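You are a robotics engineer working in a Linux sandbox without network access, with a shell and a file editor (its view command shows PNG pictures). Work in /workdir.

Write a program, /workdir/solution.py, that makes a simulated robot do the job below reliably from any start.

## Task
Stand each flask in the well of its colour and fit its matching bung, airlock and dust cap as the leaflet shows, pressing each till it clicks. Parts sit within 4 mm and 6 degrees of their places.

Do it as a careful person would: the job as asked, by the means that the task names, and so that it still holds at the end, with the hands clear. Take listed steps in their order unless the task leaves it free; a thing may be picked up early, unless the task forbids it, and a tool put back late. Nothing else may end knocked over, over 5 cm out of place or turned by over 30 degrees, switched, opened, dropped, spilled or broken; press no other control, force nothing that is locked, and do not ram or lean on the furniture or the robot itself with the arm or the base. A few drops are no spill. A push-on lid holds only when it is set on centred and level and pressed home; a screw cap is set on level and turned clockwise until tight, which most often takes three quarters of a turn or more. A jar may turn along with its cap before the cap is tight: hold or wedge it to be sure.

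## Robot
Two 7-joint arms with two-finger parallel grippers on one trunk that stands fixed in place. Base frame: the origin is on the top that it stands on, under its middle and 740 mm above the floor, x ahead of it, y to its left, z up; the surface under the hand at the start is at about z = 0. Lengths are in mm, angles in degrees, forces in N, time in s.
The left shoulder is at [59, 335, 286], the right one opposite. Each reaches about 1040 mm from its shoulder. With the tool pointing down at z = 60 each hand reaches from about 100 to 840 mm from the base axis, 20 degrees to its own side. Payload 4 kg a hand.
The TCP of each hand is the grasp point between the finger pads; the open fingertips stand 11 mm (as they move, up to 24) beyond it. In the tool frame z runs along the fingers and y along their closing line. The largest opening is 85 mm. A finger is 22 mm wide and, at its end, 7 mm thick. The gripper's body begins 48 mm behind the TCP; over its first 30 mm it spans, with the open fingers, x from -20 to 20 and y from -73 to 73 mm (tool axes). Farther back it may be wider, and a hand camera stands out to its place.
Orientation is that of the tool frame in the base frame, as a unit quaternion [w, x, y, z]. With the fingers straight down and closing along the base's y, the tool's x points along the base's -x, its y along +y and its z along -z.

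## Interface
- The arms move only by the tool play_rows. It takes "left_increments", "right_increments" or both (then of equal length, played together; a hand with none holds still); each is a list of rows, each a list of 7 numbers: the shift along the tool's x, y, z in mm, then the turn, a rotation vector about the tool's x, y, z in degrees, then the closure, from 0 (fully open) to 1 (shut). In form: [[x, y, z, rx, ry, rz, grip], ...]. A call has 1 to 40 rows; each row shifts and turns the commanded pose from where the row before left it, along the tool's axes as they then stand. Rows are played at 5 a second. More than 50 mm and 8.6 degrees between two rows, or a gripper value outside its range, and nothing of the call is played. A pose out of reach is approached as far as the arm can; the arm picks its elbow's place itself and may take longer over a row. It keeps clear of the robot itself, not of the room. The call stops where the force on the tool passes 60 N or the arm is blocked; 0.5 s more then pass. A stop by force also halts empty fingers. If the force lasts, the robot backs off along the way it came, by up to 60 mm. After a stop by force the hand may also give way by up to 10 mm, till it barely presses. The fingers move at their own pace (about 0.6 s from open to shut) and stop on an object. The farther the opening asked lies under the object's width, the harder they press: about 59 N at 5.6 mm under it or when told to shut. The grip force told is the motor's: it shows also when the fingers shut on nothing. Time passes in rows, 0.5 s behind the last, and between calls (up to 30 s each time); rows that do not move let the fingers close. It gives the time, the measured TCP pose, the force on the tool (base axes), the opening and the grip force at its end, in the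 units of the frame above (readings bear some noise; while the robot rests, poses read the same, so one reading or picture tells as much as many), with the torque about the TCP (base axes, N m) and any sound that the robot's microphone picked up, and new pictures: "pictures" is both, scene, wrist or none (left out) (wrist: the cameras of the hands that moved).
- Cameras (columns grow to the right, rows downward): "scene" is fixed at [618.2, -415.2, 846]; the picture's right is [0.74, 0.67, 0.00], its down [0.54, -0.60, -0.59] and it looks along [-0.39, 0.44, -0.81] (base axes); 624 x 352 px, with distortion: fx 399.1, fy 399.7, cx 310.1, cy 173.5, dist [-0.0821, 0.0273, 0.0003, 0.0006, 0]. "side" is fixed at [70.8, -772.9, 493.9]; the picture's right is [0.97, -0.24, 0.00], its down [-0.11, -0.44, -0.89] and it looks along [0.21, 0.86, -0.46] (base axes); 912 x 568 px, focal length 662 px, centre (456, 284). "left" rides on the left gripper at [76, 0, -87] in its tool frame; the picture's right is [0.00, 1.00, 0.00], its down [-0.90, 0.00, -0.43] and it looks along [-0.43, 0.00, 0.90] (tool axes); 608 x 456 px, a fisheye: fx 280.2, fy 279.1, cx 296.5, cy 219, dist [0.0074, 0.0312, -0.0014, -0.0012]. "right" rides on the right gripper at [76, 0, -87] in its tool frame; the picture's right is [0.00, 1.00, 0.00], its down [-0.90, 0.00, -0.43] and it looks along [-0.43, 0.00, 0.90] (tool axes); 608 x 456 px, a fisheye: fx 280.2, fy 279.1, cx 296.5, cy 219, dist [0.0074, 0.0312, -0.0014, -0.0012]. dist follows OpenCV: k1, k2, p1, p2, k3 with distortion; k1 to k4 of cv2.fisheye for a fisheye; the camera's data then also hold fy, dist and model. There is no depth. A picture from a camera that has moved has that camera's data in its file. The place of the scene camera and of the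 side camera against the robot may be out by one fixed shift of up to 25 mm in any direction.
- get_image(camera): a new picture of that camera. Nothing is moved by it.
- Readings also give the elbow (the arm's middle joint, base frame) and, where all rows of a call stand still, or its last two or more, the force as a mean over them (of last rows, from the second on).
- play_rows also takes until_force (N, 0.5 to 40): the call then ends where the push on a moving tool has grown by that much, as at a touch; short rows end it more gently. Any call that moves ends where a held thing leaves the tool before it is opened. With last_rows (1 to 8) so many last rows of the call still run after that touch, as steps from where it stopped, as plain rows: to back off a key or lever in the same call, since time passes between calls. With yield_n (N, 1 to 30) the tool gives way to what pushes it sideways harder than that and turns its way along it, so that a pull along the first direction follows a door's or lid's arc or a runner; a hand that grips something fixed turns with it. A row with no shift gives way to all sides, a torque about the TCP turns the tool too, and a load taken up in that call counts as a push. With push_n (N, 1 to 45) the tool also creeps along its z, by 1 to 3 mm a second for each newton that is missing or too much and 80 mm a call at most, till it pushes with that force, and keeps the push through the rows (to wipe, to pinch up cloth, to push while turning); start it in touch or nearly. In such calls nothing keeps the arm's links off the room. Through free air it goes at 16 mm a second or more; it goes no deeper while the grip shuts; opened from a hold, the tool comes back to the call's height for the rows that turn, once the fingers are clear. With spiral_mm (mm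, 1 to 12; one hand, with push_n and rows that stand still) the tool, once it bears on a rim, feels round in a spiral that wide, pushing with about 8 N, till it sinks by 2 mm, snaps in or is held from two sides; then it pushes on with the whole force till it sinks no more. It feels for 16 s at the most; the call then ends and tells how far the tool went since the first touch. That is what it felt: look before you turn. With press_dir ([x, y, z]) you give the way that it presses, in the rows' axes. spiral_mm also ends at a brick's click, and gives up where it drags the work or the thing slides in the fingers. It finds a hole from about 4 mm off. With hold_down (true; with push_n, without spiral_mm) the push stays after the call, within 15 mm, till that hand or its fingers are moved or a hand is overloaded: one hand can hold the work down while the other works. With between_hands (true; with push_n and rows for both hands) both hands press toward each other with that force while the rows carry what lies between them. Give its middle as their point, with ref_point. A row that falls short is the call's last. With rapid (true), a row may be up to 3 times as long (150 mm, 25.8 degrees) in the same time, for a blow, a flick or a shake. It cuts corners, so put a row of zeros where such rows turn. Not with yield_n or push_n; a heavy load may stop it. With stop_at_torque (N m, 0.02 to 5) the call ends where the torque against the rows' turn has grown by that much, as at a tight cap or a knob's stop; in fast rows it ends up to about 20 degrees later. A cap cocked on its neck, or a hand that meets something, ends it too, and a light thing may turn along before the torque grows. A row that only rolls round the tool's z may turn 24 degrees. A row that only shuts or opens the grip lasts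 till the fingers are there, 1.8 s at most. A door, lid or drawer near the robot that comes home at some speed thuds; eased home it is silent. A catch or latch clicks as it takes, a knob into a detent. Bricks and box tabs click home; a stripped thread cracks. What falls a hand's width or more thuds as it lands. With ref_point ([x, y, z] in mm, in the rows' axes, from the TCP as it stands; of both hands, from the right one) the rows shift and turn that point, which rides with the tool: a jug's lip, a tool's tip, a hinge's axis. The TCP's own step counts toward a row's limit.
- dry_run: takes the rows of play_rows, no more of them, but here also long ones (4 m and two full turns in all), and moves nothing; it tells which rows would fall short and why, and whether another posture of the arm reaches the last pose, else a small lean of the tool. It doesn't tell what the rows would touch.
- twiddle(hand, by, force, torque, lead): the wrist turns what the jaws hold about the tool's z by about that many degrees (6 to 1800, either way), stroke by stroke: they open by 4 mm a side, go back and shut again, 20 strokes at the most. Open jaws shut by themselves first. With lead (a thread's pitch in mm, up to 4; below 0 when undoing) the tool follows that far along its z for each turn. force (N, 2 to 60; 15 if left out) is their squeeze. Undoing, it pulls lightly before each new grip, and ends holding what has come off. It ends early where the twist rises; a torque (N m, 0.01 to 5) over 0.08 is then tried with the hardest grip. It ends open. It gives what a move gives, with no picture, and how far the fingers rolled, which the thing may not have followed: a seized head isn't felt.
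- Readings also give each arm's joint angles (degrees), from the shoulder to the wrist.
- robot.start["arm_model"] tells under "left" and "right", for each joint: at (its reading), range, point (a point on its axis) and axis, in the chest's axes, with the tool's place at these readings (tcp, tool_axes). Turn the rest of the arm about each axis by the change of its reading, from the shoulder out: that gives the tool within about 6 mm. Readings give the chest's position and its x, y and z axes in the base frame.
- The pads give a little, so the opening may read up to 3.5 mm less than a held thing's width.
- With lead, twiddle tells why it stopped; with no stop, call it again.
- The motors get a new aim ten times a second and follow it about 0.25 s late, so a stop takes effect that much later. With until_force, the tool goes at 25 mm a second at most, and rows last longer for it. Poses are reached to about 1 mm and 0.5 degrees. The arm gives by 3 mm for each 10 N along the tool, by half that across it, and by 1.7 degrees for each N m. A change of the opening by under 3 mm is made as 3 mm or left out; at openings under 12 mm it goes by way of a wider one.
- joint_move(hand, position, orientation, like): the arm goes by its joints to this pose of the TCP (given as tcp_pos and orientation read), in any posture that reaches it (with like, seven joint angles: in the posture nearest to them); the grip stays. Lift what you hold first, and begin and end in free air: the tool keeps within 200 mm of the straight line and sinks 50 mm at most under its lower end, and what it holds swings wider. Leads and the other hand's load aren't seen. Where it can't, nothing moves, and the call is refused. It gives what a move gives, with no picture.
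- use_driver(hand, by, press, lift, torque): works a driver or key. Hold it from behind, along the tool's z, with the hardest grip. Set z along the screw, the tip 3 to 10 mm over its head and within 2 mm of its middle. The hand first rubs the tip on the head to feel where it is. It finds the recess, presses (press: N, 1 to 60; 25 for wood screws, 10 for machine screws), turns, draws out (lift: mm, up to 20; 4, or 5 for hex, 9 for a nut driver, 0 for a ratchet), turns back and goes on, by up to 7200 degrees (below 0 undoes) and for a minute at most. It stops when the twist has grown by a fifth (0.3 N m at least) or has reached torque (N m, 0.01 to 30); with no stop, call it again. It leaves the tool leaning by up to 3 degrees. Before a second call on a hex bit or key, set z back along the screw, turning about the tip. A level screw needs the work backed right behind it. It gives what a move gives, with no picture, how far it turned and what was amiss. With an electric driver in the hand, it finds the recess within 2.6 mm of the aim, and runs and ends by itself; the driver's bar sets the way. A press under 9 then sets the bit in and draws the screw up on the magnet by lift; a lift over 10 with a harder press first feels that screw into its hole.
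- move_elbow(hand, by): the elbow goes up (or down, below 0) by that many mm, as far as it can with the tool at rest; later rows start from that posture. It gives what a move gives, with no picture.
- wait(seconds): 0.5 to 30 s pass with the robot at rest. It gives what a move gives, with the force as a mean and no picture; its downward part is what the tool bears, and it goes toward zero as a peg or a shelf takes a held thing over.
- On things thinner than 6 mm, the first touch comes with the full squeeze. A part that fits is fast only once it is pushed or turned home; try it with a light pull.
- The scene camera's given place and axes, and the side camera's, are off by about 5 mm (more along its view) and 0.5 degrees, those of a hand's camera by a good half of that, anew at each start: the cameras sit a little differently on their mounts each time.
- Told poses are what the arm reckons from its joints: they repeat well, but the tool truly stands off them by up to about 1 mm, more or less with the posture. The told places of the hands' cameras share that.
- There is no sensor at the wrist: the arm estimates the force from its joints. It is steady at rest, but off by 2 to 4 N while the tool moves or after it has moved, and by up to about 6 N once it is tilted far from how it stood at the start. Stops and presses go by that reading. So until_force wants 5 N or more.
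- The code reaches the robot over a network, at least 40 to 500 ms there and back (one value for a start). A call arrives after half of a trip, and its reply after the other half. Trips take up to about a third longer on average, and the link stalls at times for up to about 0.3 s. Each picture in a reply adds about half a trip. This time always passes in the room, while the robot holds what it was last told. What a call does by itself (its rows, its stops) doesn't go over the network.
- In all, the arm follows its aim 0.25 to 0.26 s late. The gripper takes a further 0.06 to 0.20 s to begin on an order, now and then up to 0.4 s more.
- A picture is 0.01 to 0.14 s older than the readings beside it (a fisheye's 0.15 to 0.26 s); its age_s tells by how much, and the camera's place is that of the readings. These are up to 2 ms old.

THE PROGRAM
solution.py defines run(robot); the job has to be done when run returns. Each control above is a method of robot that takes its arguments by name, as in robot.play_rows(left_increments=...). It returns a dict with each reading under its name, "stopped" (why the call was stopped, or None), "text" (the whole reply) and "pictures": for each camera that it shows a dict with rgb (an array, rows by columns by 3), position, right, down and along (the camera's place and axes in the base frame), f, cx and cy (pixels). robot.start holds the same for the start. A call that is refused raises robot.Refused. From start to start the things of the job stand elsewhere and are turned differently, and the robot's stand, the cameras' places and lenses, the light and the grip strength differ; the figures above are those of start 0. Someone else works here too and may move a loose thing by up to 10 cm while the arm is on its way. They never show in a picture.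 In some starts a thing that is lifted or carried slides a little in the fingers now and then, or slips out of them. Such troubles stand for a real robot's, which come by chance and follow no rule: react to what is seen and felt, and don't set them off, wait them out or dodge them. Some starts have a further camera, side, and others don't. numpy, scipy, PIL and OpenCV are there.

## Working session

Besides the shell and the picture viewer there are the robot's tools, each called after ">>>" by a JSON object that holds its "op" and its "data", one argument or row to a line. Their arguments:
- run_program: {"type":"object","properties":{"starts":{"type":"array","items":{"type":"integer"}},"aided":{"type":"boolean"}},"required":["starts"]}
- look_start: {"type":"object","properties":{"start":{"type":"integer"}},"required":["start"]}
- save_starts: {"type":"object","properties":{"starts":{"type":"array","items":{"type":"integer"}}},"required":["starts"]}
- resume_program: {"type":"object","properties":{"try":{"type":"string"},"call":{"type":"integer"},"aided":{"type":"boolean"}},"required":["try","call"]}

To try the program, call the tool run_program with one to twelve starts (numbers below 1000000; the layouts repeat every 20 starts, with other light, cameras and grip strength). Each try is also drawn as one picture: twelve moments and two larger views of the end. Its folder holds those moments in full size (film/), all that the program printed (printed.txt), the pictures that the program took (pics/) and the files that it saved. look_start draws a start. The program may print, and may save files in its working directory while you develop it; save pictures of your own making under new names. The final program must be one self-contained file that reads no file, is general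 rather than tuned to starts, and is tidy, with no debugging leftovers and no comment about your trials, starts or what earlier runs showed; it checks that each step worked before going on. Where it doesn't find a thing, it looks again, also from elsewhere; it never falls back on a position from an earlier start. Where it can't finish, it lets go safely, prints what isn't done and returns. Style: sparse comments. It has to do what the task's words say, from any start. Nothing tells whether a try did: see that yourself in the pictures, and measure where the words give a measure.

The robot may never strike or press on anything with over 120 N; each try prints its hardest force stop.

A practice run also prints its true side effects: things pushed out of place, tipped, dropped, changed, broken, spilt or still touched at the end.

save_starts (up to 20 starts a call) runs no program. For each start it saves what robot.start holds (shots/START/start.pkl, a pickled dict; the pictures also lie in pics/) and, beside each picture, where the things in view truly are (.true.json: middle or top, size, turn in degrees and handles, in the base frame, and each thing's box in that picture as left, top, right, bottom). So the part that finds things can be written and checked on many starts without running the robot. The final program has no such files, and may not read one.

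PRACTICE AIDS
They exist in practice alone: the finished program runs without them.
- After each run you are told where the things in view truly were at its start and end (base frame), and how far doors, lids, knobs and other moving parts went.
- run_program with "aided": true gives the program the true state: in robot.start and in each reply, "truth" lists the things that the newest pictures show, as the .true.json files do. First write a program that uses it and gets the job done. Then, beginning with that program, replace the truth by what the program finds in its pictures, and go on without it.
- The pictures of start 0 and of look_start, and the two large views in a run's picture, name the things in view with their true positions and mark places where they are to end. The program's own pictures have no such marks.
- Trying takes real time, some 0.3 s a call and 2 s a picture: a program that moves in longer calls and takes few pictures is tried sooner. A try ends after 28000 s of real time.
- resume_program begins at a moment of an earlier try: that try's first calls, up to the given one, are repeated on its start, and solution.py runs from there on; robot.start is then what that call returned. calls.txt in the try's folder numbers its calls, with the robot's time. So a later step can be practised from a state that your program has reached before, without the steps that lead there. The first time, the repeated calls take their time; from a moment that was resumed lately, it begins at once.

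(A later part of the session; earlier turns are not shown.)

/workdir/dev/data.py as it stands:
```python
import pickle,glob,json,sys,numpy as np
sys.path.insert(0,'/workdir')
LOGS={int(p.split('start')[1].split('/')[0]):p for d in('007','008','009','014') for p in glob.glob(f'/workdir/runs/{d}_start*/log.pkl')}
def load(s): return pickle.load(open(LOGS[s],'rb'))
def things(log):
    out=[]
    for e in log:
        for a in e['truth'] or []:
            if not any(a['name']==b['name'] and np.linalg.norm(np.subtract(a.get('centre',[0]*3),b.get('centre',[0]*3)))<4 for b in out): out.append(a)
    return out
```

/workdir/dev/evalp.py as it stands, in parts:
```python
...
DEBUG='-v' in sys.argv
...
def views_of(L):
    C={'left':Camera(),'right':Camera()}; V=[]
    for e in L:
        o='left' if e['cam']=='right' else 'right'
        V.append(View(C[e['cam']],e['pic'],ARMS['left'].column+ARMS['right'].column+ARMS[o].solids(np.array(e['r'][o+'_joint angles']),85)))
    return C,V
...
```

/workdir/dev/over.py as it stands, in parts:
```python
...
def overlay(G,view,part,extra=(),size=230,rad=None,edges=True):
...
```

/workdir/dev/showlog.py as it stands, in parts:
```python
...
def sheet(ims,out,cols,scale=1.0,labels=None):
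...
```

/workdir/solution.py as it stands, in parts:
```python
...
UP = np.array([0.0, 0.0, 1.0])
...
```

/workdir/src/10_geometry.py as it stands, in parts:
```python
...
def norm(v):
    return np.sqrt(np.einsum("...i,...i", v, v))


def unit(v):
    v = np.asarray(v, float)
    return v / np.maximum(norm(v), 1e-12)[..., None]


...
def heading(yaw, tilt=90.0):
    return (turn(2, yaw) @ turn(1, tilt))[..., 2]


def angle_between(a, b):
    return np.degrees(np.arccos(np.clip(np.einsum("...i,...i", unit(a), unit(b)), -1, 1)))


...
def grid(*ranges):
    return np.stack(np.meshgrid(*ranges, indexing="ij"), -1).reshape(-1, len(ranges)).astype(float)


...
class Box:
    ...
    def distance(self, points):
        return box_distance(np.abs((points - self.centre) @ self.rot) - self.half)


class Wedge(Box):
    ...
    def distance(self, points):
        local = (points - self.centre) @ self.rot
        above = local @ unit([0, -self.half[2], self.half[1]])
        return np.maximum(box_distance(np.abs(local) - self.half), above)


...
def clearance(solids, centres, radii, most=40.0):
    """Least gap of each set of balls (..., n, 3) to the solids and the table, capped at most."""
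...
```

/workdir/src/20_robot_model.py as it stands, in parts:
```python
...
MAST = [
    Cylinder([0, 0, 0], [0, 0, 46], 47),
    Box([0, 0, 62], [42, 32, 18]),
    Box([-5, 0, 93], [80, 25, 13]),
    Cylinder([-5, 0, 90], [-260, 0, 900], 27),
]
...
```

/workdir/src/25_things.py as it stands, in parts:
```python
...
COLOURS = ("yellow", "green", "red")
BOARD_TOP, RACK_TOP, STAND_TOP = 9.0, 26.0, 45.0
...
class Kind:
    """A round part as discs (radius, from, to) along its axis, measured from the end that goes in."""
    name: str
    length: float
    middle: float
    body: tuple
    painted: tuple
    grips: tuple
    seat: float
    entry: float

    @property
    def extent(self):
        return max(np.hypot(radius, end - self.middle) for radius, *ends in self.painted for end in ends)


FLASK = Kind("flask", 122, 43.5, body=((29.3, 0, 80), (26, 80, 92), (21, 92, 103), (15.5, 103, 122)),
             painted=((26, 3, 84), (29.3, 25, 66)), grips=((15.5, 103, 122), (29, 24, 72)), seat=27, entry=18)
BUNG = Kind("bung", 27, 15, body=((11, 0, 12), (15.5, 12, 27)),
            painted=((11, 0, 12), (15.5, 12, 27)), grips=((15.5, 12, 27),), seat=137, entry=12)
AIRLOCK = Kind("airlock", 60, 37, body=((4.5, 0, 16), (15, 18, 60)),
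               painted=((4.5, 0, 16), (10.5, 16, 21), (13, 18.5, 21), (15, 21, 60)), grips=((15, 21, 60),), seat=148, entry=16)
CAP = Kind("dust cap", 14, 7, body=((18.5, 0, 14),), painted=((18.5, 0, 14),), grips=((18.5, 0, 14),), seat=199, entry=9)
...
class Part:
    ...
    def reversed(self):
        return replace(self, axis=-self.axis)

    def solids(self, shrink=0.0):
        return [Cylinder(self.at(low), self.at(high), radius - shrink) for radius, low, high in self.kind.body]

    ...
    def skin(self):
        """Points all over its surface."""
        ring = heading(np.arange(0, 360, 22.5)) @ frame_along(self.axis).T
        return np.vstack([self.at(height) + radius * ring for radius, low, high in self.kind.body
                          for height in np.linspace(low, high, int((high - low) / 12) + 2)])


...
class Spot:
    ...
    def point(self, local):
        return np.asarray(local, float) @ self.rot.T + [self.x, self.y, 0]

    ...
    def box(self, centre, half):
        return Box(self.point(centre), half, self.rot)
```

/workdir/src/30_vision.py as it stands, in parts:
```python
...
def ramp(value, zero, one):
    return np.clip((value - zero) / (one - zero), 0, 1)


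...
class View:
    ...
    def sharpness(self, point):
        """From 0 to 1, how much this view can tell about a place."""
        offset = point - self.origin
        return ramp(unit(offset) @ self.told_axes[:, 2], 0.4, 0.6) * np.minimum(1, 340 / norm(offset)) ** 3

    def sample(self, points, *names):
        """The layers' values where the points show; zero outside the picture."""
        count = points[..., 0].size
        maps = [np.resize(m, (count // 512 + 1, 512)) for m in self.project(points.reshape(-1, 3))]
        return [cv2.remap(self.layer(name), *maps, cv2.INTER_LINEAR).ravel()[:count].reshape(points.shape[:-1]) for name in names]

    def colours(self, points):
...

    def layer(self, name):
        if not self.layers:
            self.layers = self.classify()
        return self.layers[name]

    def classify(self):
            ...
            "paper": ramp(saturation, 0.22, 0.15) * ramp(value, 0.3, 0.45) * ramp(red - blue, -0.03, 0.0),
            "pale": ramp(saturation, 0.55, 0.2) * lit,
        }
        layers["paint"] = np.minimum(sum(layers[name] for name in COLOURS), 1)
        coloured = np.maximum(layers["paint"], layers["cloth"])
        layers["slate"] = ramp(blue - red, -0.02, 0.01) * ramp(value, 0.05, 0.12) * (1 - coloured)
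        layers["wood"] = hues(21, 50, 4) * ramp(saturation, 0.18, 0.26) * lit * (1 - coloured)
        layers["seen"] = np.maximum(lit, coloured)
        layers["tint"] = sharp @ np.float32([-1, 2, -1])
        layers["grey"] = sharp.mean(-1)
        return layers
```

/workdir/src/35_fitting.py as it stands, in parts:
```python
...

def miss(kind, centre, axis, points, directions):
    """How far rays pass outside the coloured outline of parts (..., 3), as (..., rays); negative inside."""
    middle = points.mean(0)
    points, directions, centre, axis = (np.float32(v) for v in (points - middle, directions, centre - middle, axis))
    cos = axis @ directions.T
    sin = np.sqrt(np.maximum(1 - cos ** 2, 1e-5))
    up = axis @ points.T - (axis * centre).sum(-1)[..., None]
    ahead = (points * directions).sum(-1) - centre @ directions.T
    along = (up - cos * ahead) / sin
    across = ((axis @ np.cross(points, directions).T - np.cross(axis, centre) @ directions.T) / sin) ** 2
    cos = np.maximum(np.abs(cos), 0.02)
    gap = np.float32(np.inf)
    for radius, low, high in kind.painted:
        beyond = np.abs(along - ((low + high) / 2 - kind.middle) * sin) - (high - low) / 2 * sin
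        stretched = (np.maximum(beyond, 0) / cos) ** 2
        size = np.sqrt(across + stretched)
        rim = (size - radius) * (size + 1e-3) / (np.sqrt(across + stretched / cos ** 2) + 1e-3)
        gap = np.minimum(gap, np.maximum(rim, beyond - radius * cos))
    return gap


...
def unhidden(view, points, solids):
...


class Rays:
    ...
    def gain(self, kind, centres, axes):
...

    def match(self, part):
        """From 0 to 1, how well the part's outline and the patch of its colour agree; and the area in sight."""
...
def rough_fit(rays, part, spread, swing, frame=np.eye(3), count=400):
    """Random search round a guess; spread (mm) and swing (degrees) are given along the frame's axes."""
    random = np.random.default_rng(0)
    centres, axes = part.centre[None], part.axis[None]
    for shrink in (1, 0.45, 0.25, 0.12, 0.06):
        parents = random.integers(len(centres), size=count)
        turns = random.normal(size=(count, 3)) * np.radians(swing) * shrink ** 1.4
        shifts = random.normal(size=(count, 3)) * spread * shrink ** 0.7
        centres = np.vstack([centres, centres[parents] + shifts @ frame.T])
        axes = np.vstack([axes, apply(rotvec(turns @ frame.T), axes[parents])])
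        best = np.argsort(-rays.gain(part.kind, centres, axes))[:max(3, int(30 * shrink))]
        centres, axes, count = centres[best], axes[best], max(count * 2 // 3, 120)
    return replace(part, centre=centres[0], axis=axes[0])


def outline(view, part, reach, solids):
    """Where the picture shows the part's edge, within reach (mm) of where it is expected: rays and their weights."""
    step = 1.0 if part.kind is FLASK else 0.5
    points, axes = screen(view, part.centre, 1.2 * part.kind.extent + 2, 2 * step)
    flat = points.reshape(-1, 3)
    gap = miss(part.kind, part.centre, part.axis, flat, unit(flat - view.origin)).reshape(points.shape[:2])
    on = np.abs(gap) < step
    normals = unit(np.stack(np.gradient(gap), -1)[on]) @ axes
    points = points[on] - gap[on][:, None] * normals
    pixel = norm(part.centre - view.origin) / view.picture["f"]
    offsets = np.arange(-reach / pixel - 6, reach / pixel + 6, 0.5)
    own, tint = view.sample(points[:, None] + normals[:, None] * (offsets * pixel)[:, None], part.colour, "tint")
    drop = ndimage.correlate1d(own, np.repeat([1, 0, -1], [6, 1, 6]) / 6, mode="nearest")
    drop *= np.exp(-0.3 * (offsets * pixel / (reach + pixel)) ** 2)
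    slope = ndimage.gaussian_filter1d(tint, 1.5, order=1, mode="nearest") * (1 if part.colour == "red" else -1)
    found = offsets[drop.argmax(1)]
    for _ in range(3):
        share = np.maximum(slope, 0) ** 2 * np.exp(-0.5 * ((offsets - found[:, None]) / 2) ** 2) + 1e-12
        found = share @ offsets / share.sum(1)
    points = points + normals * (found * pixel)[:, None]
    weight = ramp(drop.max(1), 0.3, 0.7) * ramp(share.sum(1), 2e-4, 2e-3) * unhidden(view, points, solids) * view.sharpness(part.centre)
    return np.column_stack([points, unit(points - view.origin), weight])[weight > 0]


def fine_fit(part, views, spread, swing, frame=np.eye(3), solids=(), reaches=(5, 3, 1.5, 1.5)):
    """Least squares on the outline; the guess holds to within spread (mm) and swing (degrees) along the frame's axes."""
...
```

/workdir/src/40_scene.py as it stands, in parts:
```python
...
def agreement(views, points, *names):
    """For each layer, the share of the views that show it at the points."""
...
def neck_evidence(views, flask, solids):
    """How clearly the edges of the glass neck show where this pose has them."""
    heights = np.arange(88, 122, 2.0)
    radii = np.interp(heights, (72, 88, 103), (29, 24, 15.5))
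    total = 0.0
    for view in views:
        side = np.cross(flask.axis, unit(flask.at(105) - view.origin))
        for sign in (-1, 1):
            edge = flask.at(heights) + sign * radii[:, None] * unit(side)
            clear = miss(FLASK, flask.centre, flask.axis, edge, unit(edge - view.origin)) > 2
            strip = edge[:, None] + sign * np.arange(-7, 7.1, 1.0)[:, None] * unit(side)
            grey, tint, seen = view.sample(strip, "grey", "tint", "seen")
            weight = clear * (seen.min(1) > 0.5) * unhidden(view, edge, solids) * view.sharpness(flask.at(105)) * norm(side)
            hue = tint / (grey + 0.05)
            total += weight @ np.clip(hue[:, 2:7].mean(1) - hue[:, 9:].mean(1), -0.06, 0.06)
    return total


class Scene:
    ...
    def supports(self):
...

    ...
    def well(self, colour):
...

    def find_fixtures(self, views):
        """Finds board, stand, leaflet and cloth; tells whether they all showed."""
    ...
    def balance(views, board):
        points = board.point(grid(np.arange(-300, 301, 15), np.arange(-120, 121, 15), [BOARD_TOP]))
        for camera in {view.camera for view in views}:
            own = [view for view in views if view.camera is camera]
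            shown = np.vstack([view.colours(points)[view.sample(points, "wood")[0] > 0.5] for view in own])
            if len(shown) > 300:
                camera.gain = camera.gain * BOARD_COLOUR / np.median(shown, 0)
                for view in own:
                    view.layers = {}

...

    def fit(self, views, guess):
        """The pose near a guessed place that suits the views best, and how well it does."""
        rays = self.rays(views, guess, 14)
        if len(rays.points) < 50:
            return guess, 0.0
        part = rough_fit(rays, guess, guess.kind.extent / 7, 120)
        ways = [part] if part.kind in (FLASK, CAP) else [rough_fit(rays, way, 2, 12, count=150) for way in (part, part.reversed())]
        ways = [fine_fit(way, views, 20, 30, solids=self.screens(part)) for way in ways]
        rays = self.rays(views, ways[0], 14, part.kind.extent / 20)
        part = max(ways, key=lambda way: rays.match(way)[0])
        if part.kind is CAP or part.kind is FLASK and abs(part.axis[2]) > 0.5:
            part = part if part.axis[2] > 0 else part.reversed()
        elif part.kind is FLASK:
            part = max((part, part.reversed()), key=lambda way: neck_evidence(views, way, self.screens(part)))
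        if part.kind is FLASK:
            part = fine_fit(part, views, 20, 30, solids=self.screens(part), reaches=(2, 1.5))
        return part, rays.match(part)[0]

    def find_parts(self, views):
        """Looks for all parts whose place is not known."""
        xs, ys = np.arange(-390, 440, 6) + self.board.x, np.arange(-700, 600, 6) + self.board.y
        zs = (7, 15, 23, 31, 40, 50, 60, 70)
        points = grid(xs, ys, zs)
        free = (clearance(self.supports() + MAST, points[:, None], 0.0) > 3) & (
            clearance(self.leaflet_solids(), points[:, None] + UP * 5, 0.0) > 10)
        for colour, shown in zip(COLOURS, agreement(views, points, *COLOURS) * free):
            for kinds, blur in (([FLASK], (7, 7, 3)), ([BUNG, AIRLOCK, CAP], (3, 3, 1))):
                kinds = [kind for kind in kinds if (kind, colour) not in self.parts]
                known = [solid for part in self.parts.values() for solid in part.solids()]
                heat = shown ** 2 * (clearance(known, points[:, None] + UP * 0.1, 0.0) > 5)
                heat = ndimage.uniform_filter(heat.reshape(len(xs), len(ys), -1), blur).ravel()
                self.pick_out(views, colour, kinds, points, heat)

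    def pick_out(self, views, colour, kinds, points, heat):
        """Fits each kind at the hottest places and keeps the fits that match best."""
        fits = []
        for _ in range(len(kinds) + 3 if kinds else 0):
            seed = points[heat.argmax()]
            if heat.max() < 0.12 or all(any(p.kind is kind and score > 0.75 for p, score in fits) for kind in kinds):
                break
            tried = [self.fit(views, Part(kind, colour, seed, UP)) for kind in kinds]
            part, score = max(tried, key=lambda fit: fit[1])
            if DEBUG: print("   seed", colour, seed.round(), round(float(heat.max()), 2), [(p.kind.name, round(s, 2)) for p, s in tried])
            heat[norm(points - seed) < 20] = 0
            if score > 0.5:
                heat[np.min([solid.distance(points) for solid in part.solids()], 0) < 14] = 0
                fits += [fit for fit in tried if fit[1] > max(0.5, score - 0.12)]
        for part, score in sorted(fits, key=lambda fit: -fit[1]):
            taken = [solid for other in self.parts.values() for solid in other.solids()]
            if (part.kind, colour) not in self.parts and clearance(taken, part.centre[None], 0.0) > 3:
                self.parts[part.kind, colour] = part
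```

View /workdir/a.png

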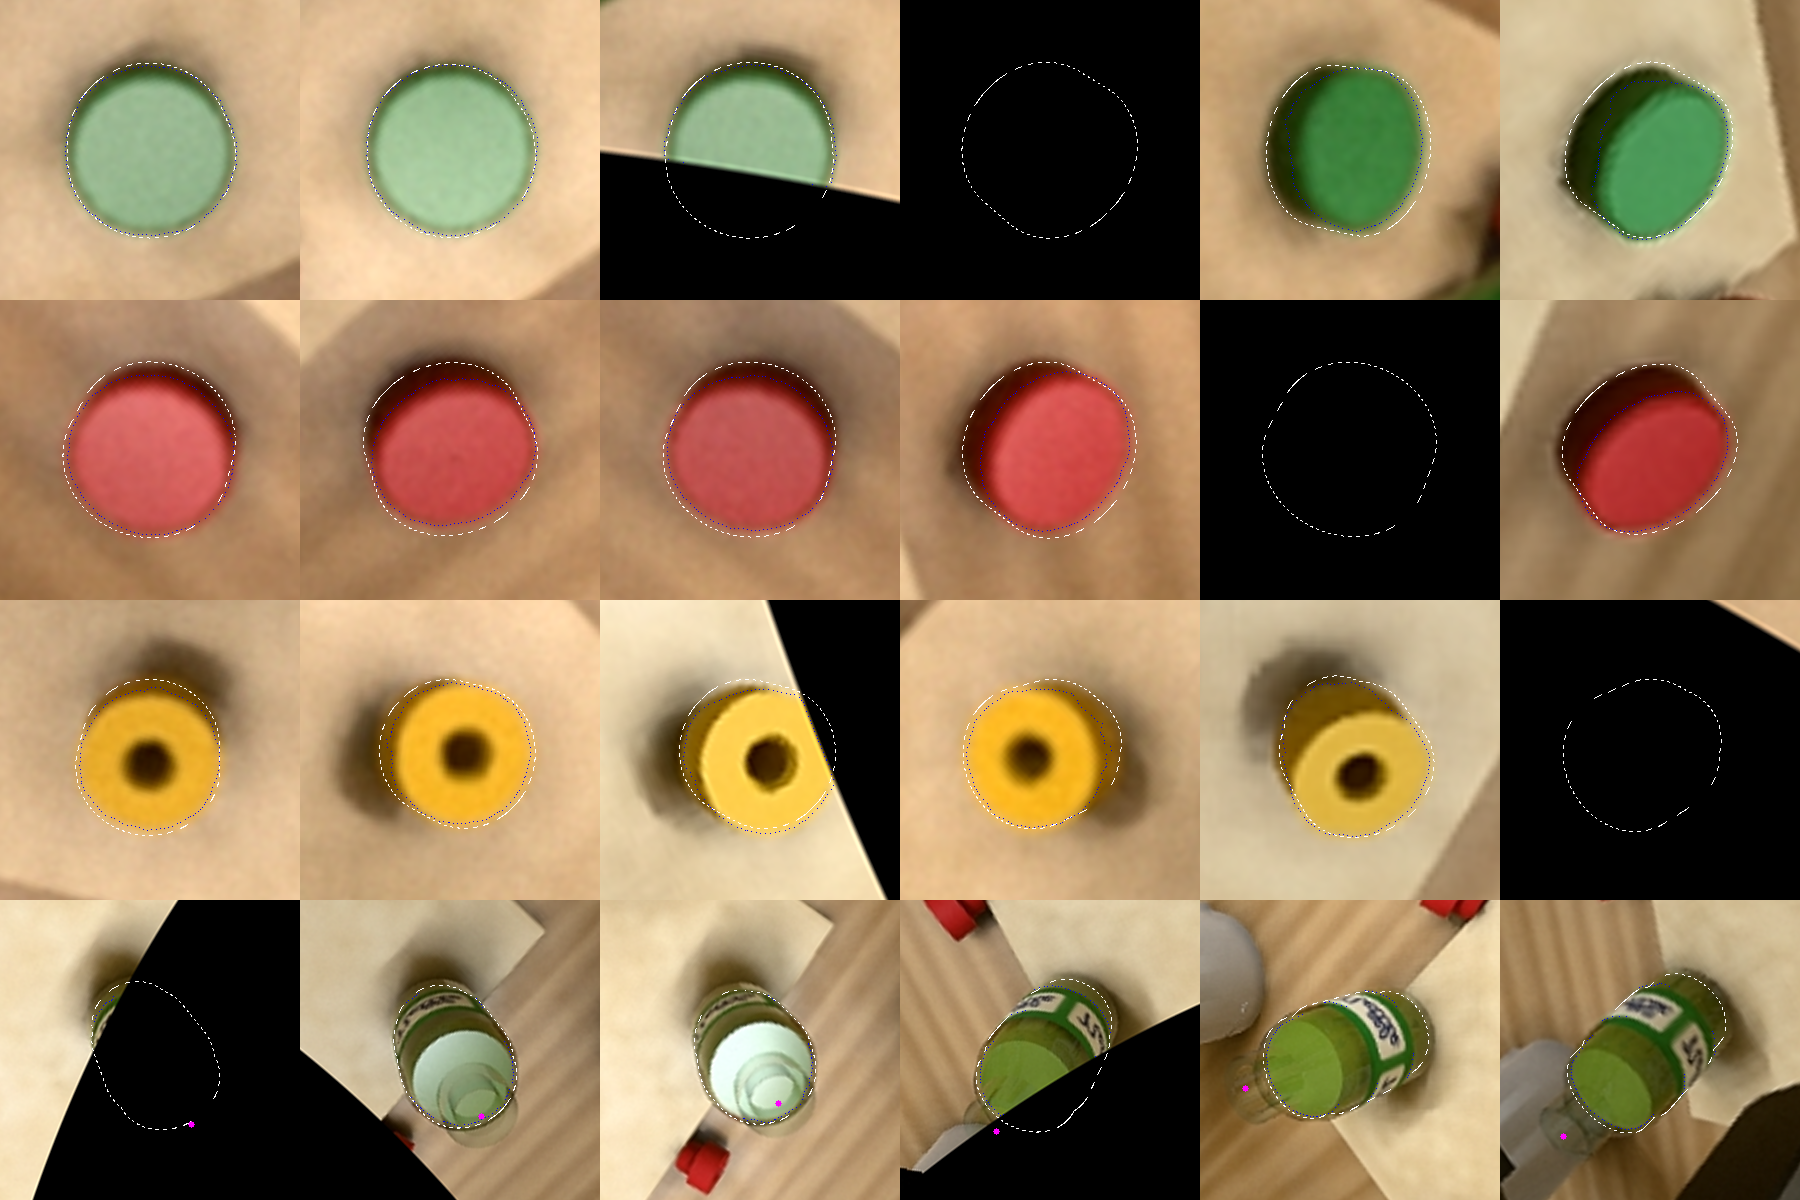

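```bash
cd /workdir; python3 - <<'E'
s=open('src/30_vision.py').read()
a=s.index("        return [cv2.remap(self.layer"); b=s.index("    def layer(self")
s=s[:a]+'''        layers = [self.layer(name) for name in names]
        return [cv2.remap(layer, *maps, cv2.INTER_LINEAR).reshape(maps[0].size, -1)[:count].reshape(points.shape[:-1] + layer.shape[2:])
                for layer in layers]

'''+s[b:]
s=s.replace('''        layers["tint"] = sharp @ np.float32([-1, 2, -1])
        layers["grey"] = sharp.mean(-1)
''','''        layers["rgb"] = sharp
''')
open('src/30_vision.py','w').write(s)
s=open('src/40_scene.py').read()
s=s.replace('''shown = np.vstack([view.colours(points)[view.sample(points, "wood")[0] > 0.5] for view in own])''','''shown = np.vstack([rgb[wood > 0.5] for rgb, wood in (view.sample(points, "rgb", "wood") for view in own)])''')
s=s.replace('''grey, tint, seen = view.sample(strip, "grey", "tint", "seen")''','''rgb, seen = view.sample(strip, "rgb", "seen")''').replace("hue = tint / (grey + 0.05)","hue = rgb @ [-1, 2, -1] / (rgb.mean(-1) + 0.05)")
open('src/40_scene.py','w').write(s)
s=open('src/35_fitting.py').read()
a=s.index("    own, tint = view.sample"); b=s.index("    return np.column_stack([points, unit(points - view.origin), weight])")
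s=s[:a]+'''    own, rgb = view.sample(points[:, None] + normals[:, None] * (offsets * pixel)[:, None], part.colour, "rgb")
    drop = ndimage.correlate1d(own, np.repeat([1, 0, -1], [6, 1, 6]) / 6, mode="nearest")
    drop *= np.exp(-0.3 * (offsets * pixel / (reach + pixel)) ** 2)
    slopes = ndimage.gaussian_filter1d(rgb ** GAMMA, 1.0, axis=1, order=1, mode="nearest")
    found = offsets[drop.argmax(1)]
    for _ in range(ITER):
        window = np.exp(-0.5 * ((offsets - found[:, None]) / WIN) ** 2)
        contrast = np.einsum("ij,ijk->ik", window, slopes)
        share = np.maximum(np.einsum("ijk,ik->ij", slopes, unit(contrast)), 0) ** 2 * window + 1e-12
        found = share @ offsets / share.sum(1)
    points = points + normals * (found * pixel)[:, None]
    weight = ramp(drop.max(1), 0.3, 0.7) * ramp(norm(contrast), 0.02, 0.08) * unhidden(view, points, solids) * view.sharpness(part.centre)
'''+s[b:]
s=s.replace("def miss(","GAMMA,ITER,WIN=1,3,1.2\ndef miss(",1)
open('src/35_fitting.py','w').write(s)
E
cat > dev/t.py <<'E'
import sys; sys.path.insert(0,'dev')
from evalp import *
import evalp
D=[]
for s in (20,21,22,24,25,26,28,30,33,36):
    L=load(s); T=things(L); C,V=views_of(L); S=Scene(); S.find_fixtures(V)
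    for t in T:
        kind=[k for k in KINDS if t['name'].endswith(k.name)]
        if kind and t['tilt']==0:
            kind=kind[0]; c=np.array(t['centre'])+UP*(kind.middle-kind.length/2); c[2]=t['foot_top_z'][0]+kind.middle
            col=COLOURS[agreement(V,c+grid(*[(-8,8)]*3),*COLOURS).mean(1).argmax()]
            D.append((Part(kind,col,c,UP),V,S.supports()+MAST))
for par in ((1,3,1.2),(1,1,1.2),(1,3,2),(2.2,3,1.2),(1.5,3,1.2),(1,6,1.2)):
    evalp.GAMMA,evalp.ITER,evalp.WIN=par; R={}
    for p,V,sol in D:
        q=fine_fit(p,V,20,30,solids=sol,reaches=(2,1.5)); p2=fine_fit(p,V,(5,5,.01),.01,solids=sol,reaches=(2,1.5))
        r=np.vstack([outline(v,p2,2,sol) for v in V if v.sharpness(p.centre)>.3]); m=miss(p.kind,p2.centre,p.axis,r[:,:3],r[:,3:6]); w=r[:,6]>.3
        R.setdefault((p.kind.name,p.colour),[]).append([np.median(m[w]),np.median(np.abs(m[w]-np.median(m[w]))),norm((p2.centre-p.centre)[:2]),q.centre[2]-p.centre[2],angle_between(q.axis,UP)])
    print(par)
    for k in sorted(R):
        if k[0]!='airlock' and (par==(1,3,1.2) or k[0]=='dust cap'): print('   ',k,len(R[k]),'bias,mad,xy,dz,tilt',np.round(np.mean(R[k],0),2),'sd bias %.2f'%np.std(R[k],0)[0])
E
python3 dev/t.py
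```

```text
(1, 3, 1.2)
    ('bung', 'green') 9 bias,mad,xy,dz,tilt [-0.16  0.36  0.59 -0.78  2.  ] sd bias 0.05
    ('bung', 'red') 8 bias,mad,xy,dz,tilt [-0.28  0.34  0.41 -0.83  2.54] sd bias 0.08
    ('bung', 'yellow') 9 bias,mad,xy,dz,tilt [-0.32  0.52  0.49 -0.75  5.73] sd bias 0.17
    ('dust cap', 'green') 7 bias,mad,xy,dz,tilt [ 0.    0.49  0.62 -0.69  5.02] sd bias 0.23
    ('dust cap', 'red') 10 bias,mad,xy,dz,tilt [-0.2   0.43  0.85 -0.89  4.15] sd bias 0.13
    ('dust cap', 'yellow') 9 bias,mad,xy,dz,tilt [-0.26  0.58  0.88 -1.29  3.42] sd bias 0.22
    ('flask', 'green') 9 bias,mad,xy,dz,tilt [-0.77  1.    1.21 -1.11  3.64] sd bias 0.22
    ('flask', 'red') 8 bias,mad,xy,dz,tilt [-1.23  1.1   1.36 -2.14  3.96] sd bias 0.31
    ('flask', 'yellow') 9 bias,mad,xy,dz,tilt [-0.65  1.2   1.16 -1.6   2.64] sd bias 0.29
(1, 1, 1.2)
    ('dust cap', 'green') 7 bias,mad,xy,dz,tilt [-0.02  0.43  0.59 -0.34  5.11] sd bias 0.19
    ('dust cap', 'red') 10 bias,mad,xy,dz,tilt [-0.28  0.43  0.7  -0.53  5.01] sd bias 0.09
    ('dust cap', 'yellow') 9 bias,mad,xy,dz,tilt [-0.32  0.49  0.57 -0.87  4.29] sd bias 0.21
(1, 3, 2)
    ('dust cap', 'green') 7 bias,mad,xy,dz,tilt [-0.01  0.54  0.59 -0.78  5.16] sd bias 0.24
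    ('dust cap', 'red') 10 bias,mad,xy,dz,tilt [-0.2   0.45  0.92 -0.92  3.9 ] sd bias 0.14
    ('dust cap', 'yellow') 9 bias,mad,xy,dz,tilt [-0.35  0.67  0.96 -1.39  3.41] sd bias 0.29
(2.2, 3, 1.2)
    ('dust cap', 'green') 7 bias,mad,xy,dz,tilt [ 0.21  0.55  0.76 -0.57  5.14] sd bias 0.17
    ('dust cap', 'red') 10 bias,mad,xy,dz,tilt [-0.01  0.51  1.2  -1.2   2.15] sd bias 0.20
    ('dust cap', 'yellow') 9 bias,mad,xy,dz,tilt [-0.29  0.8   1.32 -1.98  2.06] sd bias 0.33
(1.5, 3, 1.2)
    ('dust cap', 'green') 7 bias,mad,xy,dz,tilt [ 0.1   0.51  0.69 -0.67  4.63] sd bias 0.19
    ('dust cap', 'red') 10 bias,mad,xy,dz,tilt [-0.09  0.43  1.04 -1.03  2.58] sd bias 0.14
    ('dust cap', 'yellow') 9 bias,mad,xy,dz,tilt [-0.26  0.68  1.1  -1.66  2.19] sd bias 0.28
(1, 6, 1.2)
    ('dust cap', 'green') 7 bias,mad,xy,dz,tilt [ 0.    0.52  0.61 -0.76  5.07] sd bias 0.24
    ('dust cap', 'red') 10 bias,mad,xy,dz,tilt [-0.19  0.44  0.87 -0.91  4.19] sd bias 0.13
    ('dust cap', 'yellow') 9 bias,mad,xy,dz,tilt [-0.25  0.61  0.9  -1.34  3.49] sd bias 0.22
```

```bash
cd /workdir; python3 - <<'E'
s=open('src/35_fitting.py').read()
s=s.replace("GAMMA,ITER,WIN=1,3,1.2\n","").replace("rgb ** GAMMA","rgb").replace("range(ITER)","range(2)").replace("/ WIN","/ 1.2")
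s=s.replace('''        best = np.argsort(-rays.gain(''','''        centres[:, 2] = np.maximum(centres[:, 2], part.kind.hang(axes[:, 2]) - 1)
        best = np.argsort(-rays.gain(''')
s+='''def snugness(part, views, solids):
    """The share of the edges seen near the part's outline that lie on it."""
    rays = np.vstack([np.zeros((0, 7))] + [outline(view, part, 4, solids) for view in views if view.sharpness(part.centre) > 0.1])
    if len(rays) < 15:
        return 0.0
    gaps = miss(part.kind, part.centre, part.axis, rays[:, :3], rays[:, 3:6])
    return float(np.average(np.exp(-(gaps / (3.0 if part.kind is FLASK else 1.5)) ** 2), weights=rays[:, 6]))


'''
open('src/35_fitting.py','w').write(s)
s=open('src/25_things.py').read()
s=s.replace('''for end in ends)
''','''for end in ends)

    def hang(self, rise):
        """How far its lowest point lies under its middle when the axis has this z."""
        return np.max([radius * np.sqrt(np.maximum(1 - rise ** 2, 0)) + (self.middle - end) * rise
                       for radius, *ends in self.body for end in ends], axis=0)
''',1)
s=s.replace("    entry: float\n","    entry: float\n    rests: tuple = (0, 90, 180)\n").replace("seat=137, entry=12)","seat=137, entry=12,\n            rests=(0, 63, 90, 180))")
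s=s.replace("body=((11, 0, 12), (15.5, 12, 27))","body=((9.5, 0, 3), (11, 3, 12), (15.5, 12, 27))")
open('src/25_things.py','w').write(s)
s=open('src/40_scene.py').read()
a=s.index("    def fit(self"); b=s.index("    def find_parts")
s=s[:a]+'''    def floor(self, point):
        """The height of the surface under a point."""
        if min(norm((point - self.well(colour))[:2]) for colour in COLOURS) < 8:
            return FLASK.seat
        return max([0.0] + [box.half[2] for box in self.supports() if box.distance(point * [1, 1, 0]) < 0])

    def settled(self, part):
        """The pose in which a part would rest on the surface under it, if it is near one."""
        tilt = min(part.kind.rests, key=lambda rest: abs(rest - angle_between(part.axis, UP)))
        axis = heading(np.degrees(np.arctan2(part.axis[1], part.axis[0])), tilt)
        floor = self.floor(part.centre)
        racked = part.kind is AIRLOCK and tilt == 0 and floor == RACK_TOP
        rest = replace(part, axis=axis, centre=np.array([*part.centre[:2], floor + part.kind.hang(axis[2]) - racked * AIRLOCK.entry]))
        free = racked or floor == FLASK.seat or clearance(self.supports(), rest.skin() + UP, 0.0) > -2.5
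        return rest if free and angle_between(axis, part.axis) < 12 and abs(rest.centre[2] - part.centre[2]) < 4.5 else None

    def polish(self, views, part):
        rest = self.settled(part)
        if rest is None:
            return part
        return fine_fit(rest, views, (10, 10, 0.01), (0.01, 0.01, 10), solids=self.screens(part), reaches=(2, 1.5))

    def fit(self, views, guess):
        """The pose near a guessed place that suits the views best, and how well it does."""
        rays, screens = self.rays(views, guess, 14), self.screens(guess)
        if len(rays.points) < 50:
            return guess, 0.0
        part = rough_fit(rays, guess, guess.kind.extent / 7, 120)
        if rays.match(part)[0] < 0.45:
            return part, 0.0
        ways = [part] if part.kind in (FLASK, CAP) else [rough_fit(rays, way, 2, 12, count=150) for way in (part, part.reversed())]
        ways = [fine_fit(way, views, 20, 30, solids=screens, reaches=(4, 2)) for way in ways]
        rays = self.rays(views, ways[0], 14, part.kind.extent / 20)

        def quality(way):
            return rays.match(way)[0] * np.sqrt(snugness(way, views, screens))

        part = max(ways, key=quality) if len(ways) > 1 else ways[0]
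        if part.kind is CAP or part.kind is FLASK and abs(part.axis[2]) > 0.5:
            part = part if part.axis[2] > 0 else part.reversed()
        elif part.kind is FLASK:
            if DEBUG: print('   neck', [round(neck_evidence(views, way, screens),2) for way in (part, part.reversed())])
            part = max((part, part.reversed()), key=lambda way: neck_evidence(views, way, screens))
        part = self.polish(views, fine_fit(part, views, 20, 30, solids=screens, reaches=(2, 1.5)))
        return part, quality(part)

'''+s[b:]
a=s.index("    def pick_out")
s=s[:a]+'''    def pick_out(self, views, colour, kinds, points, heat):
        """Fits each kind at the hottest places and keeps the fits that match best."""
        fits, sure = [], set()
        for _ in range(len(kinds) + 3):
            seed = points[heat.argmax()]
            if heat.max() < 0.12 or len(sure) == len(kinds):
                break
            tried = [self.fit(views, Part(kind, colour, seed, UP)) for kind in kinds]
            part, score = max(tried, key=lambda fit: fit[1])
            if DEBUG: print("   seed", colour, seed.round(), round(float(heat.max()), 2), [(p.kind.name, round(float(s), 2)) for p, s in tried])
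            heat[norm(points - seed) < 20] = 0
            if score > 0.42:
                heat[np.min([solid.distance(points) for solid in part.solids()], 0) < 14] = 0
                fits += [fit for fit in tried if fit[1] > max(0.42, score - 0.1)]
                sure |= {part.kind} if score > 0.55 else set()
        for part, score in sorted(fits, key=lambda fit: -fit[1]):
            taken = [solid for other in self.parts.values() for solid in other.solids()]
            if (part.kind, colour) not in self.parts and clearance(taken, part.centre[None], 0.0) > 3:
                self.parts[part.kind, colour] = part


'''
open('src/40_scene.py','w').write(s)
E
export OMP_NUM_THREADS=1 OPENBLAS_NUM_THREADS=1; (python3 dev/evalp.py -v 20 21 22 24 25 26 28 29 30 > /tmp/a.txt &  python3 dev/evalp.py -v 31 32 33 34 35 36 37 38 39 > /tmp/b.txt; wait); cat /tmp/a.txt /tmp/b.txt | grep -E '^(n |[0-9])|neck' | cut -c1-110; grep -A30 '^25' /tmp/a.txt | grep seed
```

```text
20 True [0.25 0.92 0.74] board [-0.5 -2.2  0.1] stand [ 0.  -0.4 -0. ] leaf [ 2.2 -2.2  1.2] 21 0.25 [array([-
n 12 t 3 22
21 True [0.19 0.84 0.57] board [-3.5 -1.8  0.1] stand [-0.3  0.2  0.1] leaf [ 0.6 -0.4 -0.8] 9 0.19 [array([-1
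n 11 t 3 18
22 True [0.19 0.96 0.84] board [0. 0. 0.] stand [ 0.4  0.6 -0.2] leaf [ 2.  -1.2 -0.7] 20 0.26 [array([-0.02, 
n 12 t 3 29
24 True [0.23 0.93 0.77] board [0.  0.  0.2] stand [-0.6 -0.1  0. ] leaf [ 1.9  2.2 -0.2] 23 0.33 [array([ 1.7
n 12 t 3 26
25 True [0.28 0.99 0.74] board [0. 0. 0.] stand [ 0.5 -0.4 -0.2] leaf [ 4.  -1.6 -0.2] 22 0.24 [array([-0.96, 
   neck [np.float64(0.0), np.float64(0.21)]
   neck [np.float64(0.03), np.float64(-0.23)]
n 12 t 3 19
26 True [0.28 0.95 0.79] board [0. 0. 0.] stand [-0.   0.1 -0.1] leaf [ 2.7 -0.6 -0.2] 22 0.18 [array([-1.42, 
n 12 t 3 19
28 True [0.24 0.96 0.88] board [-1.  0.  0.] stand [-0.4  0.1 -0. ] leaf [1.4 0.6 0.2] 21 0.16 [array([-1.3 , 
n 11 t 3 26
29 True [0.24 0.94 0.75] board [-1.2 -0.8 -0.2] stand [-0.3 -0.   0.2] leaf [-0.3 -2.1 -0.4] 18 0.27 [array([ 
   neck [np.float64(0.95), np.float64(1.07)]
n 11 t 3 18
30 True [0.27 0.95 0.75] board [-1.8  0.8 -0.3] stand [-0.2 -0.5 -0.2] leaf [-0.1 -0.6 -0.9] 21 0.3 [array([ 1
   neck [np.float64(4.35), np.float64(1.16)]
n 12 t 3 24
31 True [0.3  0.94 0.73] board [0. 0. 0.] stand [ 0.4 -0.6 -0.2] leaf [ 2.4 -0.7 -0.7] 22 0.25 [array([ 0.41, 
n 12 t 3 18
32 True [0.24 0.86 0.74] board [-0.2 -0.2  0.2] stand [-0.3 -0.3 -0. ] leaf [ 5.2  0.6 -0.2] 21 0.24 [array([-
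   neck [np.float64(0.44), np.float64(0.24)]
n 11 t 3 22
33 True [0.27 0.91 0.73] board [-0.5 -0.2  0.1] stand [ 0.1 -0.3 -0.1] leaf [ 3.9 -2.3  0.3] 24 0.19 [array([-
   neck [np.float64(1.54), np.float64(1.61)]
n 12 t 3 18
34 True [0.27 0.89 0.78] board [ 0.2  0.8 -0.6] stand [ 0.2  0.1 -0.2] leaf [2.4 0.4 0.2] 25 0.16 [array([ 0.9
   neck [np.float64(5.19), np.float64(1.07)]
   neck [np.float64(-0.0), np.float64(0.05)]
n 11 t 3 21
35 True [0.24 0.9  0.73] board [-3.  0.  0.] stand [-1.2 -0.5 -0.1] leaf [-2.3 -1.8 -0.5] 21 0.21 [array([-1.1
n 12 t 3 22
36 True [0.19 0.89 0.76] board [ 0.5  1.5 -0.5] stand [-0.3 -0.  -0.3] leaf [ 1.  -0.1 -0.6] 19 0.25 [array([-
n 12 t 3 20
37 True [0.26 0.96 0.89] board [ 0.  -0.8  0. ] stand [ 0.3  0.1 -0.6] leaf [ 2.5 -1.1  0. ] 20 0.24 [array([ 
n 12 t 3 17
38 True [0.32 0.99 0.86] board [ 0. -2.  0.] stand [ 0.2 -0.7 -0.1] leaf [ 2.2 -0.9 -0.1] 21 0.23 [array([-0.8
   neck [np.float64(0.83), np.float64(2.36)]
   neck [np.float64(2.68), np.float64(1.39)]
n 12 t 3 20
39 True [0.26 0.95 0.8 ] board [-1.2 -1.2  0.2] stand [-0.5 -0.3  0. ] leaf [2.2 0.6 0.2] 23 0.19 [array([-2.0
n 11 t 3 18
   seed yellow [335. 306.  70.] 0.94 [('flask', 0.64)]
   seed yellow [227. -72.  15.] 0.9 [('bung', 0.78), ('airlock', 0.56), ('dust cap', 0.51)]
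   seed yellow [485. -90.   7.] 0.88 [('bung', 0.38), ('airlock', 0.66), ('dust cap', 0.38)]
   seed yellow [161. -36.  15.] 0.72 [('bung', 0.52), ('airlock', 0.41), ('dust cap', 0.56)]
   seed green [ 215. -240.   23.] 0.56 [('flask', 0.0)]
   seed green [ 245. -300.   23.] 0.53 [('flask', 0.0)]
   seed green [179. 240.  70.] 0.5 [('flask', 0.42)]
   seed green [233.  36.  23.] 0.49 [('flask', 0.0)]
   seed green [239.  42.  15.] 0.98 [('bung', 0.86), ('airlock', 0.63), ('dust cap', 0.55)]
   seed green [ 209. -240.   15.] 0.94 [('bung', 0.55), ('airlock', 0.5), ('dust cap', 0.81)]
   seed green [ 257. -288.   31.] 0.83 [('bung', 0.42), ('airlock', 0.56), ('dust cap', 0.47)]
   seed red [ 137. -162.    7.] 0.64 [('flask', 0.0)]
   seed red [521. 150.  70.] 0.57 [('flask', 0.41)]
   seed red [527. 156.  50.] 0.54 [('flask', 0.39)]
   seed red [473. 150.  40.] 0.51 [('flask', 0.55)]
   seed red [ 143. -162.   15.] 0.96 [('bung', 0.54), ('airlock', 0.5), ('dust cap', 0.83)]
   seed red [155. 144.  15.] 0.93 [('bung', 0.71), ('airlock', 0.44), ('dust cap', 0.41)]
   seed red [ 209. -306.   31.] 0.93 [('bung', 0.49), ('airlock', 0.61), ('dust cap', 0.53)]
```

```bash
cd /workdir; cat /tmp/a.txt /tmp/b.txt | python3 -c "
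import sys,re,numpy as np
s=None;miss=[];E={};seeds=[];names=[]
def flush():
    if s and len(names)<12:
        m=[f'{c} {k}' for c in('yellow','green','red') for k in('flask','bung','airlock','dust cap') if f'{c} {k}' not in names]; print(s,'MISSING',m); print(''.join(l for l in seeds if any(x.split()[0] in l and ('flask' in x)==('flask' in l) for x in m)),end='')
for l in sys.stdin:
    if l[0].isdigit(): flush(); s=l.split()[0]; seeds=[];names=[]
    elif 'seed' in l: seeds.append(l)
    elif 'tilt' in l:
        n=l[5:21].strip(); names.append(n); e=np.array(re.search(r'\[(.*)\]',l)[1].split(),float); t=l.split('tilt')[1].split(); dt=float(t[0])-float(t[1])
        if np.linalg.norm(e)>2.5 or abs(dt)>4: print(s,l.strip())
        else: E.setdefault(n.split()[-1],[]).append([*e,dt])
flush()
for k,v in E.items(): print(k,len(v),np.round(np.mean(v,0),2),np.round(np.std(v,0),2))
"
```

```text
20 yellow flask     [-2.5  0.6 11.2] tilt 19.9 0 match 0.77
20 yellow dust cap  [-0.1 -0.6 -0.7] tilt 27.8 0 match 0.70
20 green flask      [-2.4  2.4 -3.1] tilt 13.8 0 match 0.66
20 red flask        [ 0.8  2.1 -2.7] tilt 18.9 0 match 0.62
21 MISSING ['green flask']
   seed green [ 182. -266.   23.] 0.6 [('flask', 0.0)]
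   seed green [242.  34.  23.] 0.49 [('flask', 0.0)]
   seed green [206. 196.  70.] 0.42 [('flask', 0.42)]
   seed green [ 332. -254.   50.] 0.4 [('flask', 0.0)]
22 yellow flask     [-1.8  4.2 -0. ] tilt 0.0 0 match 0.71
22 yellow dust cap  [ 2.1 -1.1  0.6] tilt 26.5 0 match 0.82
22 green flask      [ 0.   2.7 -0. ] tilt 0.0 0 match 0.78
22 green dust cap   [ 1.5 -0.  -4. ] tilt 24.7 23 match 0.89
22 red flask        [ 2.3  2.4 -2.9] tilt 18.1 0 match 0.60
24 yellow flask     [ 1.5  1.  -1.1] tilt 12.8 0 match 0.78
24 yellow dust cap  [279.3 -32.8  38.9] tilt 86.2 0 match 0.69
24 green flask      [2.7 0.3 9.6] tilt 19.5 0 match 0.72
24 green dust cap   [ 0.6  0.5 -1.7] tilt 16.7 0 match 0.91
24 red flask        [-1.5  4.4 -4.1] tilt 13.3 0 match 0.64
24 red airlock      [-7.8 -6.5 -1.9] tilt 23.0 0 match 0.63
25 yellow dust cap  [-1.  -0.8  2.1] tilt 27.5 0 match 0.70
25 green airlock    [-2.3 -1.6 -4.8] tilt 75.3 89 match 0.79
25 red flask        [ 2.5 -2.2  4.5] tilt 52.3 60 match 0.65
25 red airlock      [-0.8  0.7 -1.5] tilt 108.7 104 match 0.79
26 yellow flask     [-1.4  3.  -0. ] tilt 0.0 0 match 0.67
26 green flask      [ 4.3  4.7 -0. ] tilt 0.0 0 match 0.69
26 red flask        [ 0.4  2.7 -3.2] tilt 12.8 0 match 0.62
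26 red airlock      [ 0.6 -0.2 -3.4] tilt 104.3 90 match 0.81
28 yellow dust cap  [325.7 289.6  53. ] tilt 67.9 0 match 0.59
28 green flask      [-3.4  3.5 -4.2] tilt 15.1 0 match 0.74
28 green dust cap   [ 0.   0.1 -2. ] tilt 31.5 27 match 0.88
28 red airlock      [107.5   1.1  34. ] tilt 150.6 90 match 0.78
28 MISSING ['red flask']
   seed red [322. 198.  70.] 0.62 [('flask', 0.4)]
   seed red [ 202. -102.   23.] 0.57 [('flask', 0.0)]
   seed red [328. 204.  50.] 0.49 [('flask', 0.4)]
   seed red [220. 126.  23.] 0.48 [('flask', 0.0)]
29 yellow flask     [ -0.8 -33.4   2.3] tilt 90.0 92 match 0.78
29 green flask      [-1.8  4.1 -2.7] tilt 20.2 0 match 0.75
29 red flask        [ 0.9  3.1 -3.6] tilt 18.6 0 match 0.60
29 MISSING ['yellow dust cap']
   seed yellow [ 430. -118.   23.] 0.94 [('bung', 0.4), ('airlock', 0.63), ('dust cap', 0.31)]
   seed yellow [124. -70.  15.] 0.93 [('bung', 0.71), ('airlock', 0.48), ('dust cap', 0.39)]
   seed yellow [394. 398.  70.] 0.93 [('bung', 0.0), ('airlock', 0.0), ('dust cap', 0.0)]
   seed yellow [388. 416.  60.] 0.84 [('bung', 0.0), ('airlock', 0.0), ('dust cap', 0.0)]
   seed yellow [412. 500.   7.] 0.83 [('bung', 0.0), ('airlock', 0.0), ('dust cap', 0.0)]
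   seed yellow [412. 410.  70.] 0.83 [('bung', 0.0), ('airlock', 0.0), ('dust cap', 0.0)]
30 yellow flask     [1.8 1.2 2.3] tilt 90.0 92 match 0.74
30 green dust cap   [-0.8  0.8 -3.8] tilt 32.1 0 match 0.87
30 green airlock    [-1.5 -1.9 -5.1] tilt 92.7 90 match 0.82
30 red flask        [ 1.1  1.2 -4.6] tilt 16.7 0 match 0.63
30 red airlock      [-0.3 -0.8 -3.1] tilt 107.7 90 match 0.76
31 yellow flask     [ 1.6  3.7 -1.7] tilt 33.2 0 match 0.81
31 yellow dust cap  [260.3 176.4  40.8] tilt 72.9 26 match 0.77
31 green flask      [-0.3  1.4 -2.7] tilt 19.3 0 match 0.72
31 green dust cap   [ 0.1 -0.4 -0.6] tilt 30.7 26 match 0.89
31 red flask        [-0.5  6.6 -6.1] tilt 20.9 0 match 0.68
32 yellow dust cap  [-0.7 -0.7  2.5] tilt 27.6 0 match 0.70
32 red flask        [ 1.5  1.6 -2.8] tilt 17.1 0 match 0.61
32 red bung         [ 400.5 -213.    46.9] tilt 106.2 0 match 0.80
32 MISSING ['green flask']
   seed green [ 203. -240.   23.] 0.64 [('flask', 0.0)]
   seed green [ 167. -240.   15.] 0.55 [('flask', 0.36)]
   seed green [ 221. -234.   31.] 0.51 [('flask', 0.28)]
   seed green [191. 114.  23.] 0.49 [('flask', 0.0)]
33 green flask      [37.3  0.1  2.3] tilt 90.0 92 match 0.66
33 green bung       [351.4 -83.4  34.4] tilt 174.7 0 match 0.83
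33 red flask        [ 0.9  1.9 -2.7] tilt 14.2 0 match 0.63
34 yellow flask     [-0.6  2.2 -1.7] tilt 87.3 92 match 0.77
34 green flask      [ 3.7 -1.8  6.9] tilt 116.3 92 match 0.62
34 green dust cap   [0.5 0.2 6.6] tilt 29.6 0 match 0.90
34 MISSING ['red flask']
   seed red [346. 161.  70.] 0.64 [('flask', 0.41)]
   seed red [  34. -199.    7.] 0.64 [('flask', 0.0)]
   seed red [ 376. -331.   23.] 0.55 [('flask', 0.0)]
   seed red [352. 179.  60.] 0.49 [('flask', 0.41)]
35 green flask      [-4.4  4.2 -4.3] tilt 16.0 0 match 0.76
35 red flask        [-28.2 -17.3  31.1] tilt 52.5 92 match 0.61
36 yellow flask     [-2.7 -0.2 -0. ] tilt 0.0 0 match 0.77
36 yellow dust cap  [ 0.1  0.9 -0.5] tilt 43.5 0 match 0.75
36 green flask      [-3.7  0.4 -1.8] tilt 20.1 0 match 0.67
36 green dust cap   [-0.5  1.5  1.4] tilt 33.7 26 match 0.90
36 red flask        [-0.3  2.5 -2.4] tilt 15.7 0 match 0.60
37 green flask      [-0.7 -0.5 -1.6] tilt 13.5 0 match 0.71
37 green dust cap   [ 1.2 -0.8 -1.3] tilt 25.1 21 match 0.91
37 red flask        [ 2.6  1.3 -3. ] tilt 15.9 0 match 0.61
37 red airlock      [ 0.7 -1.2 -2.1] tilt 105.2 90 match 0.83
38 yellow flask     [ 2.1  2.8 -5.7] tilt 95.5 90 match 0.78
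38 green flask      [29.   3.8  2.3] tilt 90.0 92 match 0.70
38 red flask        [ 0.2 -0.6 -0.1] tilt 12.1 0 match 0.66
39 yellow flask     [0.1 1.6 3. ] tilt 20.7 0 match 0.79
39 yellow airlock   [ 0.8 -0.2 -3.8] tilt 25.7 30 match 0.82
39 yellow dust cap  [310.6  45.   44.9] tilt 68.6 0 match 0.71
39 red flask        [ 1.6  3.4 -3.4] tilt 14.6 0 match 0.69
39 red bung         [ 320.4 -175.    32.9] tilt 21.4 0 match 0.77
39 MISSING ['green flask']
   seed green [226. 152.  23.] 0.61 [('flask', 0.0)]
   seed green [ 430. -130.   23.] 0.59 [('flask', 0.0)]
   seed green [304. 326.  23.] 0.48 [('flask', 0.0)]
   seed green [ 418. -130.   40.] 0.47 [('flask', 0.0)]
bung 51 [ 0.14 -0.03 -0.4   0.  ] [0.61 0.47 0.32 0.  ]
airlock 45 [-0.12 -0.23 -0.01  0.1 ] [0.91 0.81 0.07 0.67]
cap 36 [ 0.31  0.21 -0.1   0.14] [0.63 0.54 0.33 0.69]
flask 10 [-0.37  0.84  0.17 -0.16] [1.01 1.06 0.51 0.48]
```

```bash
cd /workdir; cat > dev/t.py <<'E'
import sys; sys.path.insert(0,'dev')
from evalp import *; from over import overlay; from showlog import sheet
import evalp
ims=[]
for s,name,col in((28,'bramble','red'),(39,'nettle','green'),(31,'ginger','yellow')):
    L=load(s); T=things(L); C,V=views_of(L); S=Scene(); S.find_fixtures(V)
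    t=[a for a in T if a['name'].startswith(name)][0]
    p=Part(FLASK,col,np.array(t['centre'])+UP*(FLASK.middle-61),UP)
    vs=sorted(V,key=lambda v:-v.sharpness(p.centre)*v.sample(p.skin(),'seen')[0].mean())[:6]; ims+=[overlay(vars(evalp),v,p,size=300,edges=False) for v in vs]
    for v in vs:
        v.picture=dict(v.picture,rgb=np.uint8(np.clip(sum(v.layer(n)[...,None]*np.array(k) for n,k in dict(red=(255,0,0),green=(0,255,0),yellow=(255,255,0),cloth=(0,255,255),paper=(200,200,200),slate=(0,0,255),wood=(90,70,50)).items()),0,255)))
        ims.append(overlay(vars(evalp),v,p,size=300))
sheet(ims,'a.png',6,.95,['']*36)
E
python3 dev/t.py
```

```text
(no output)
```

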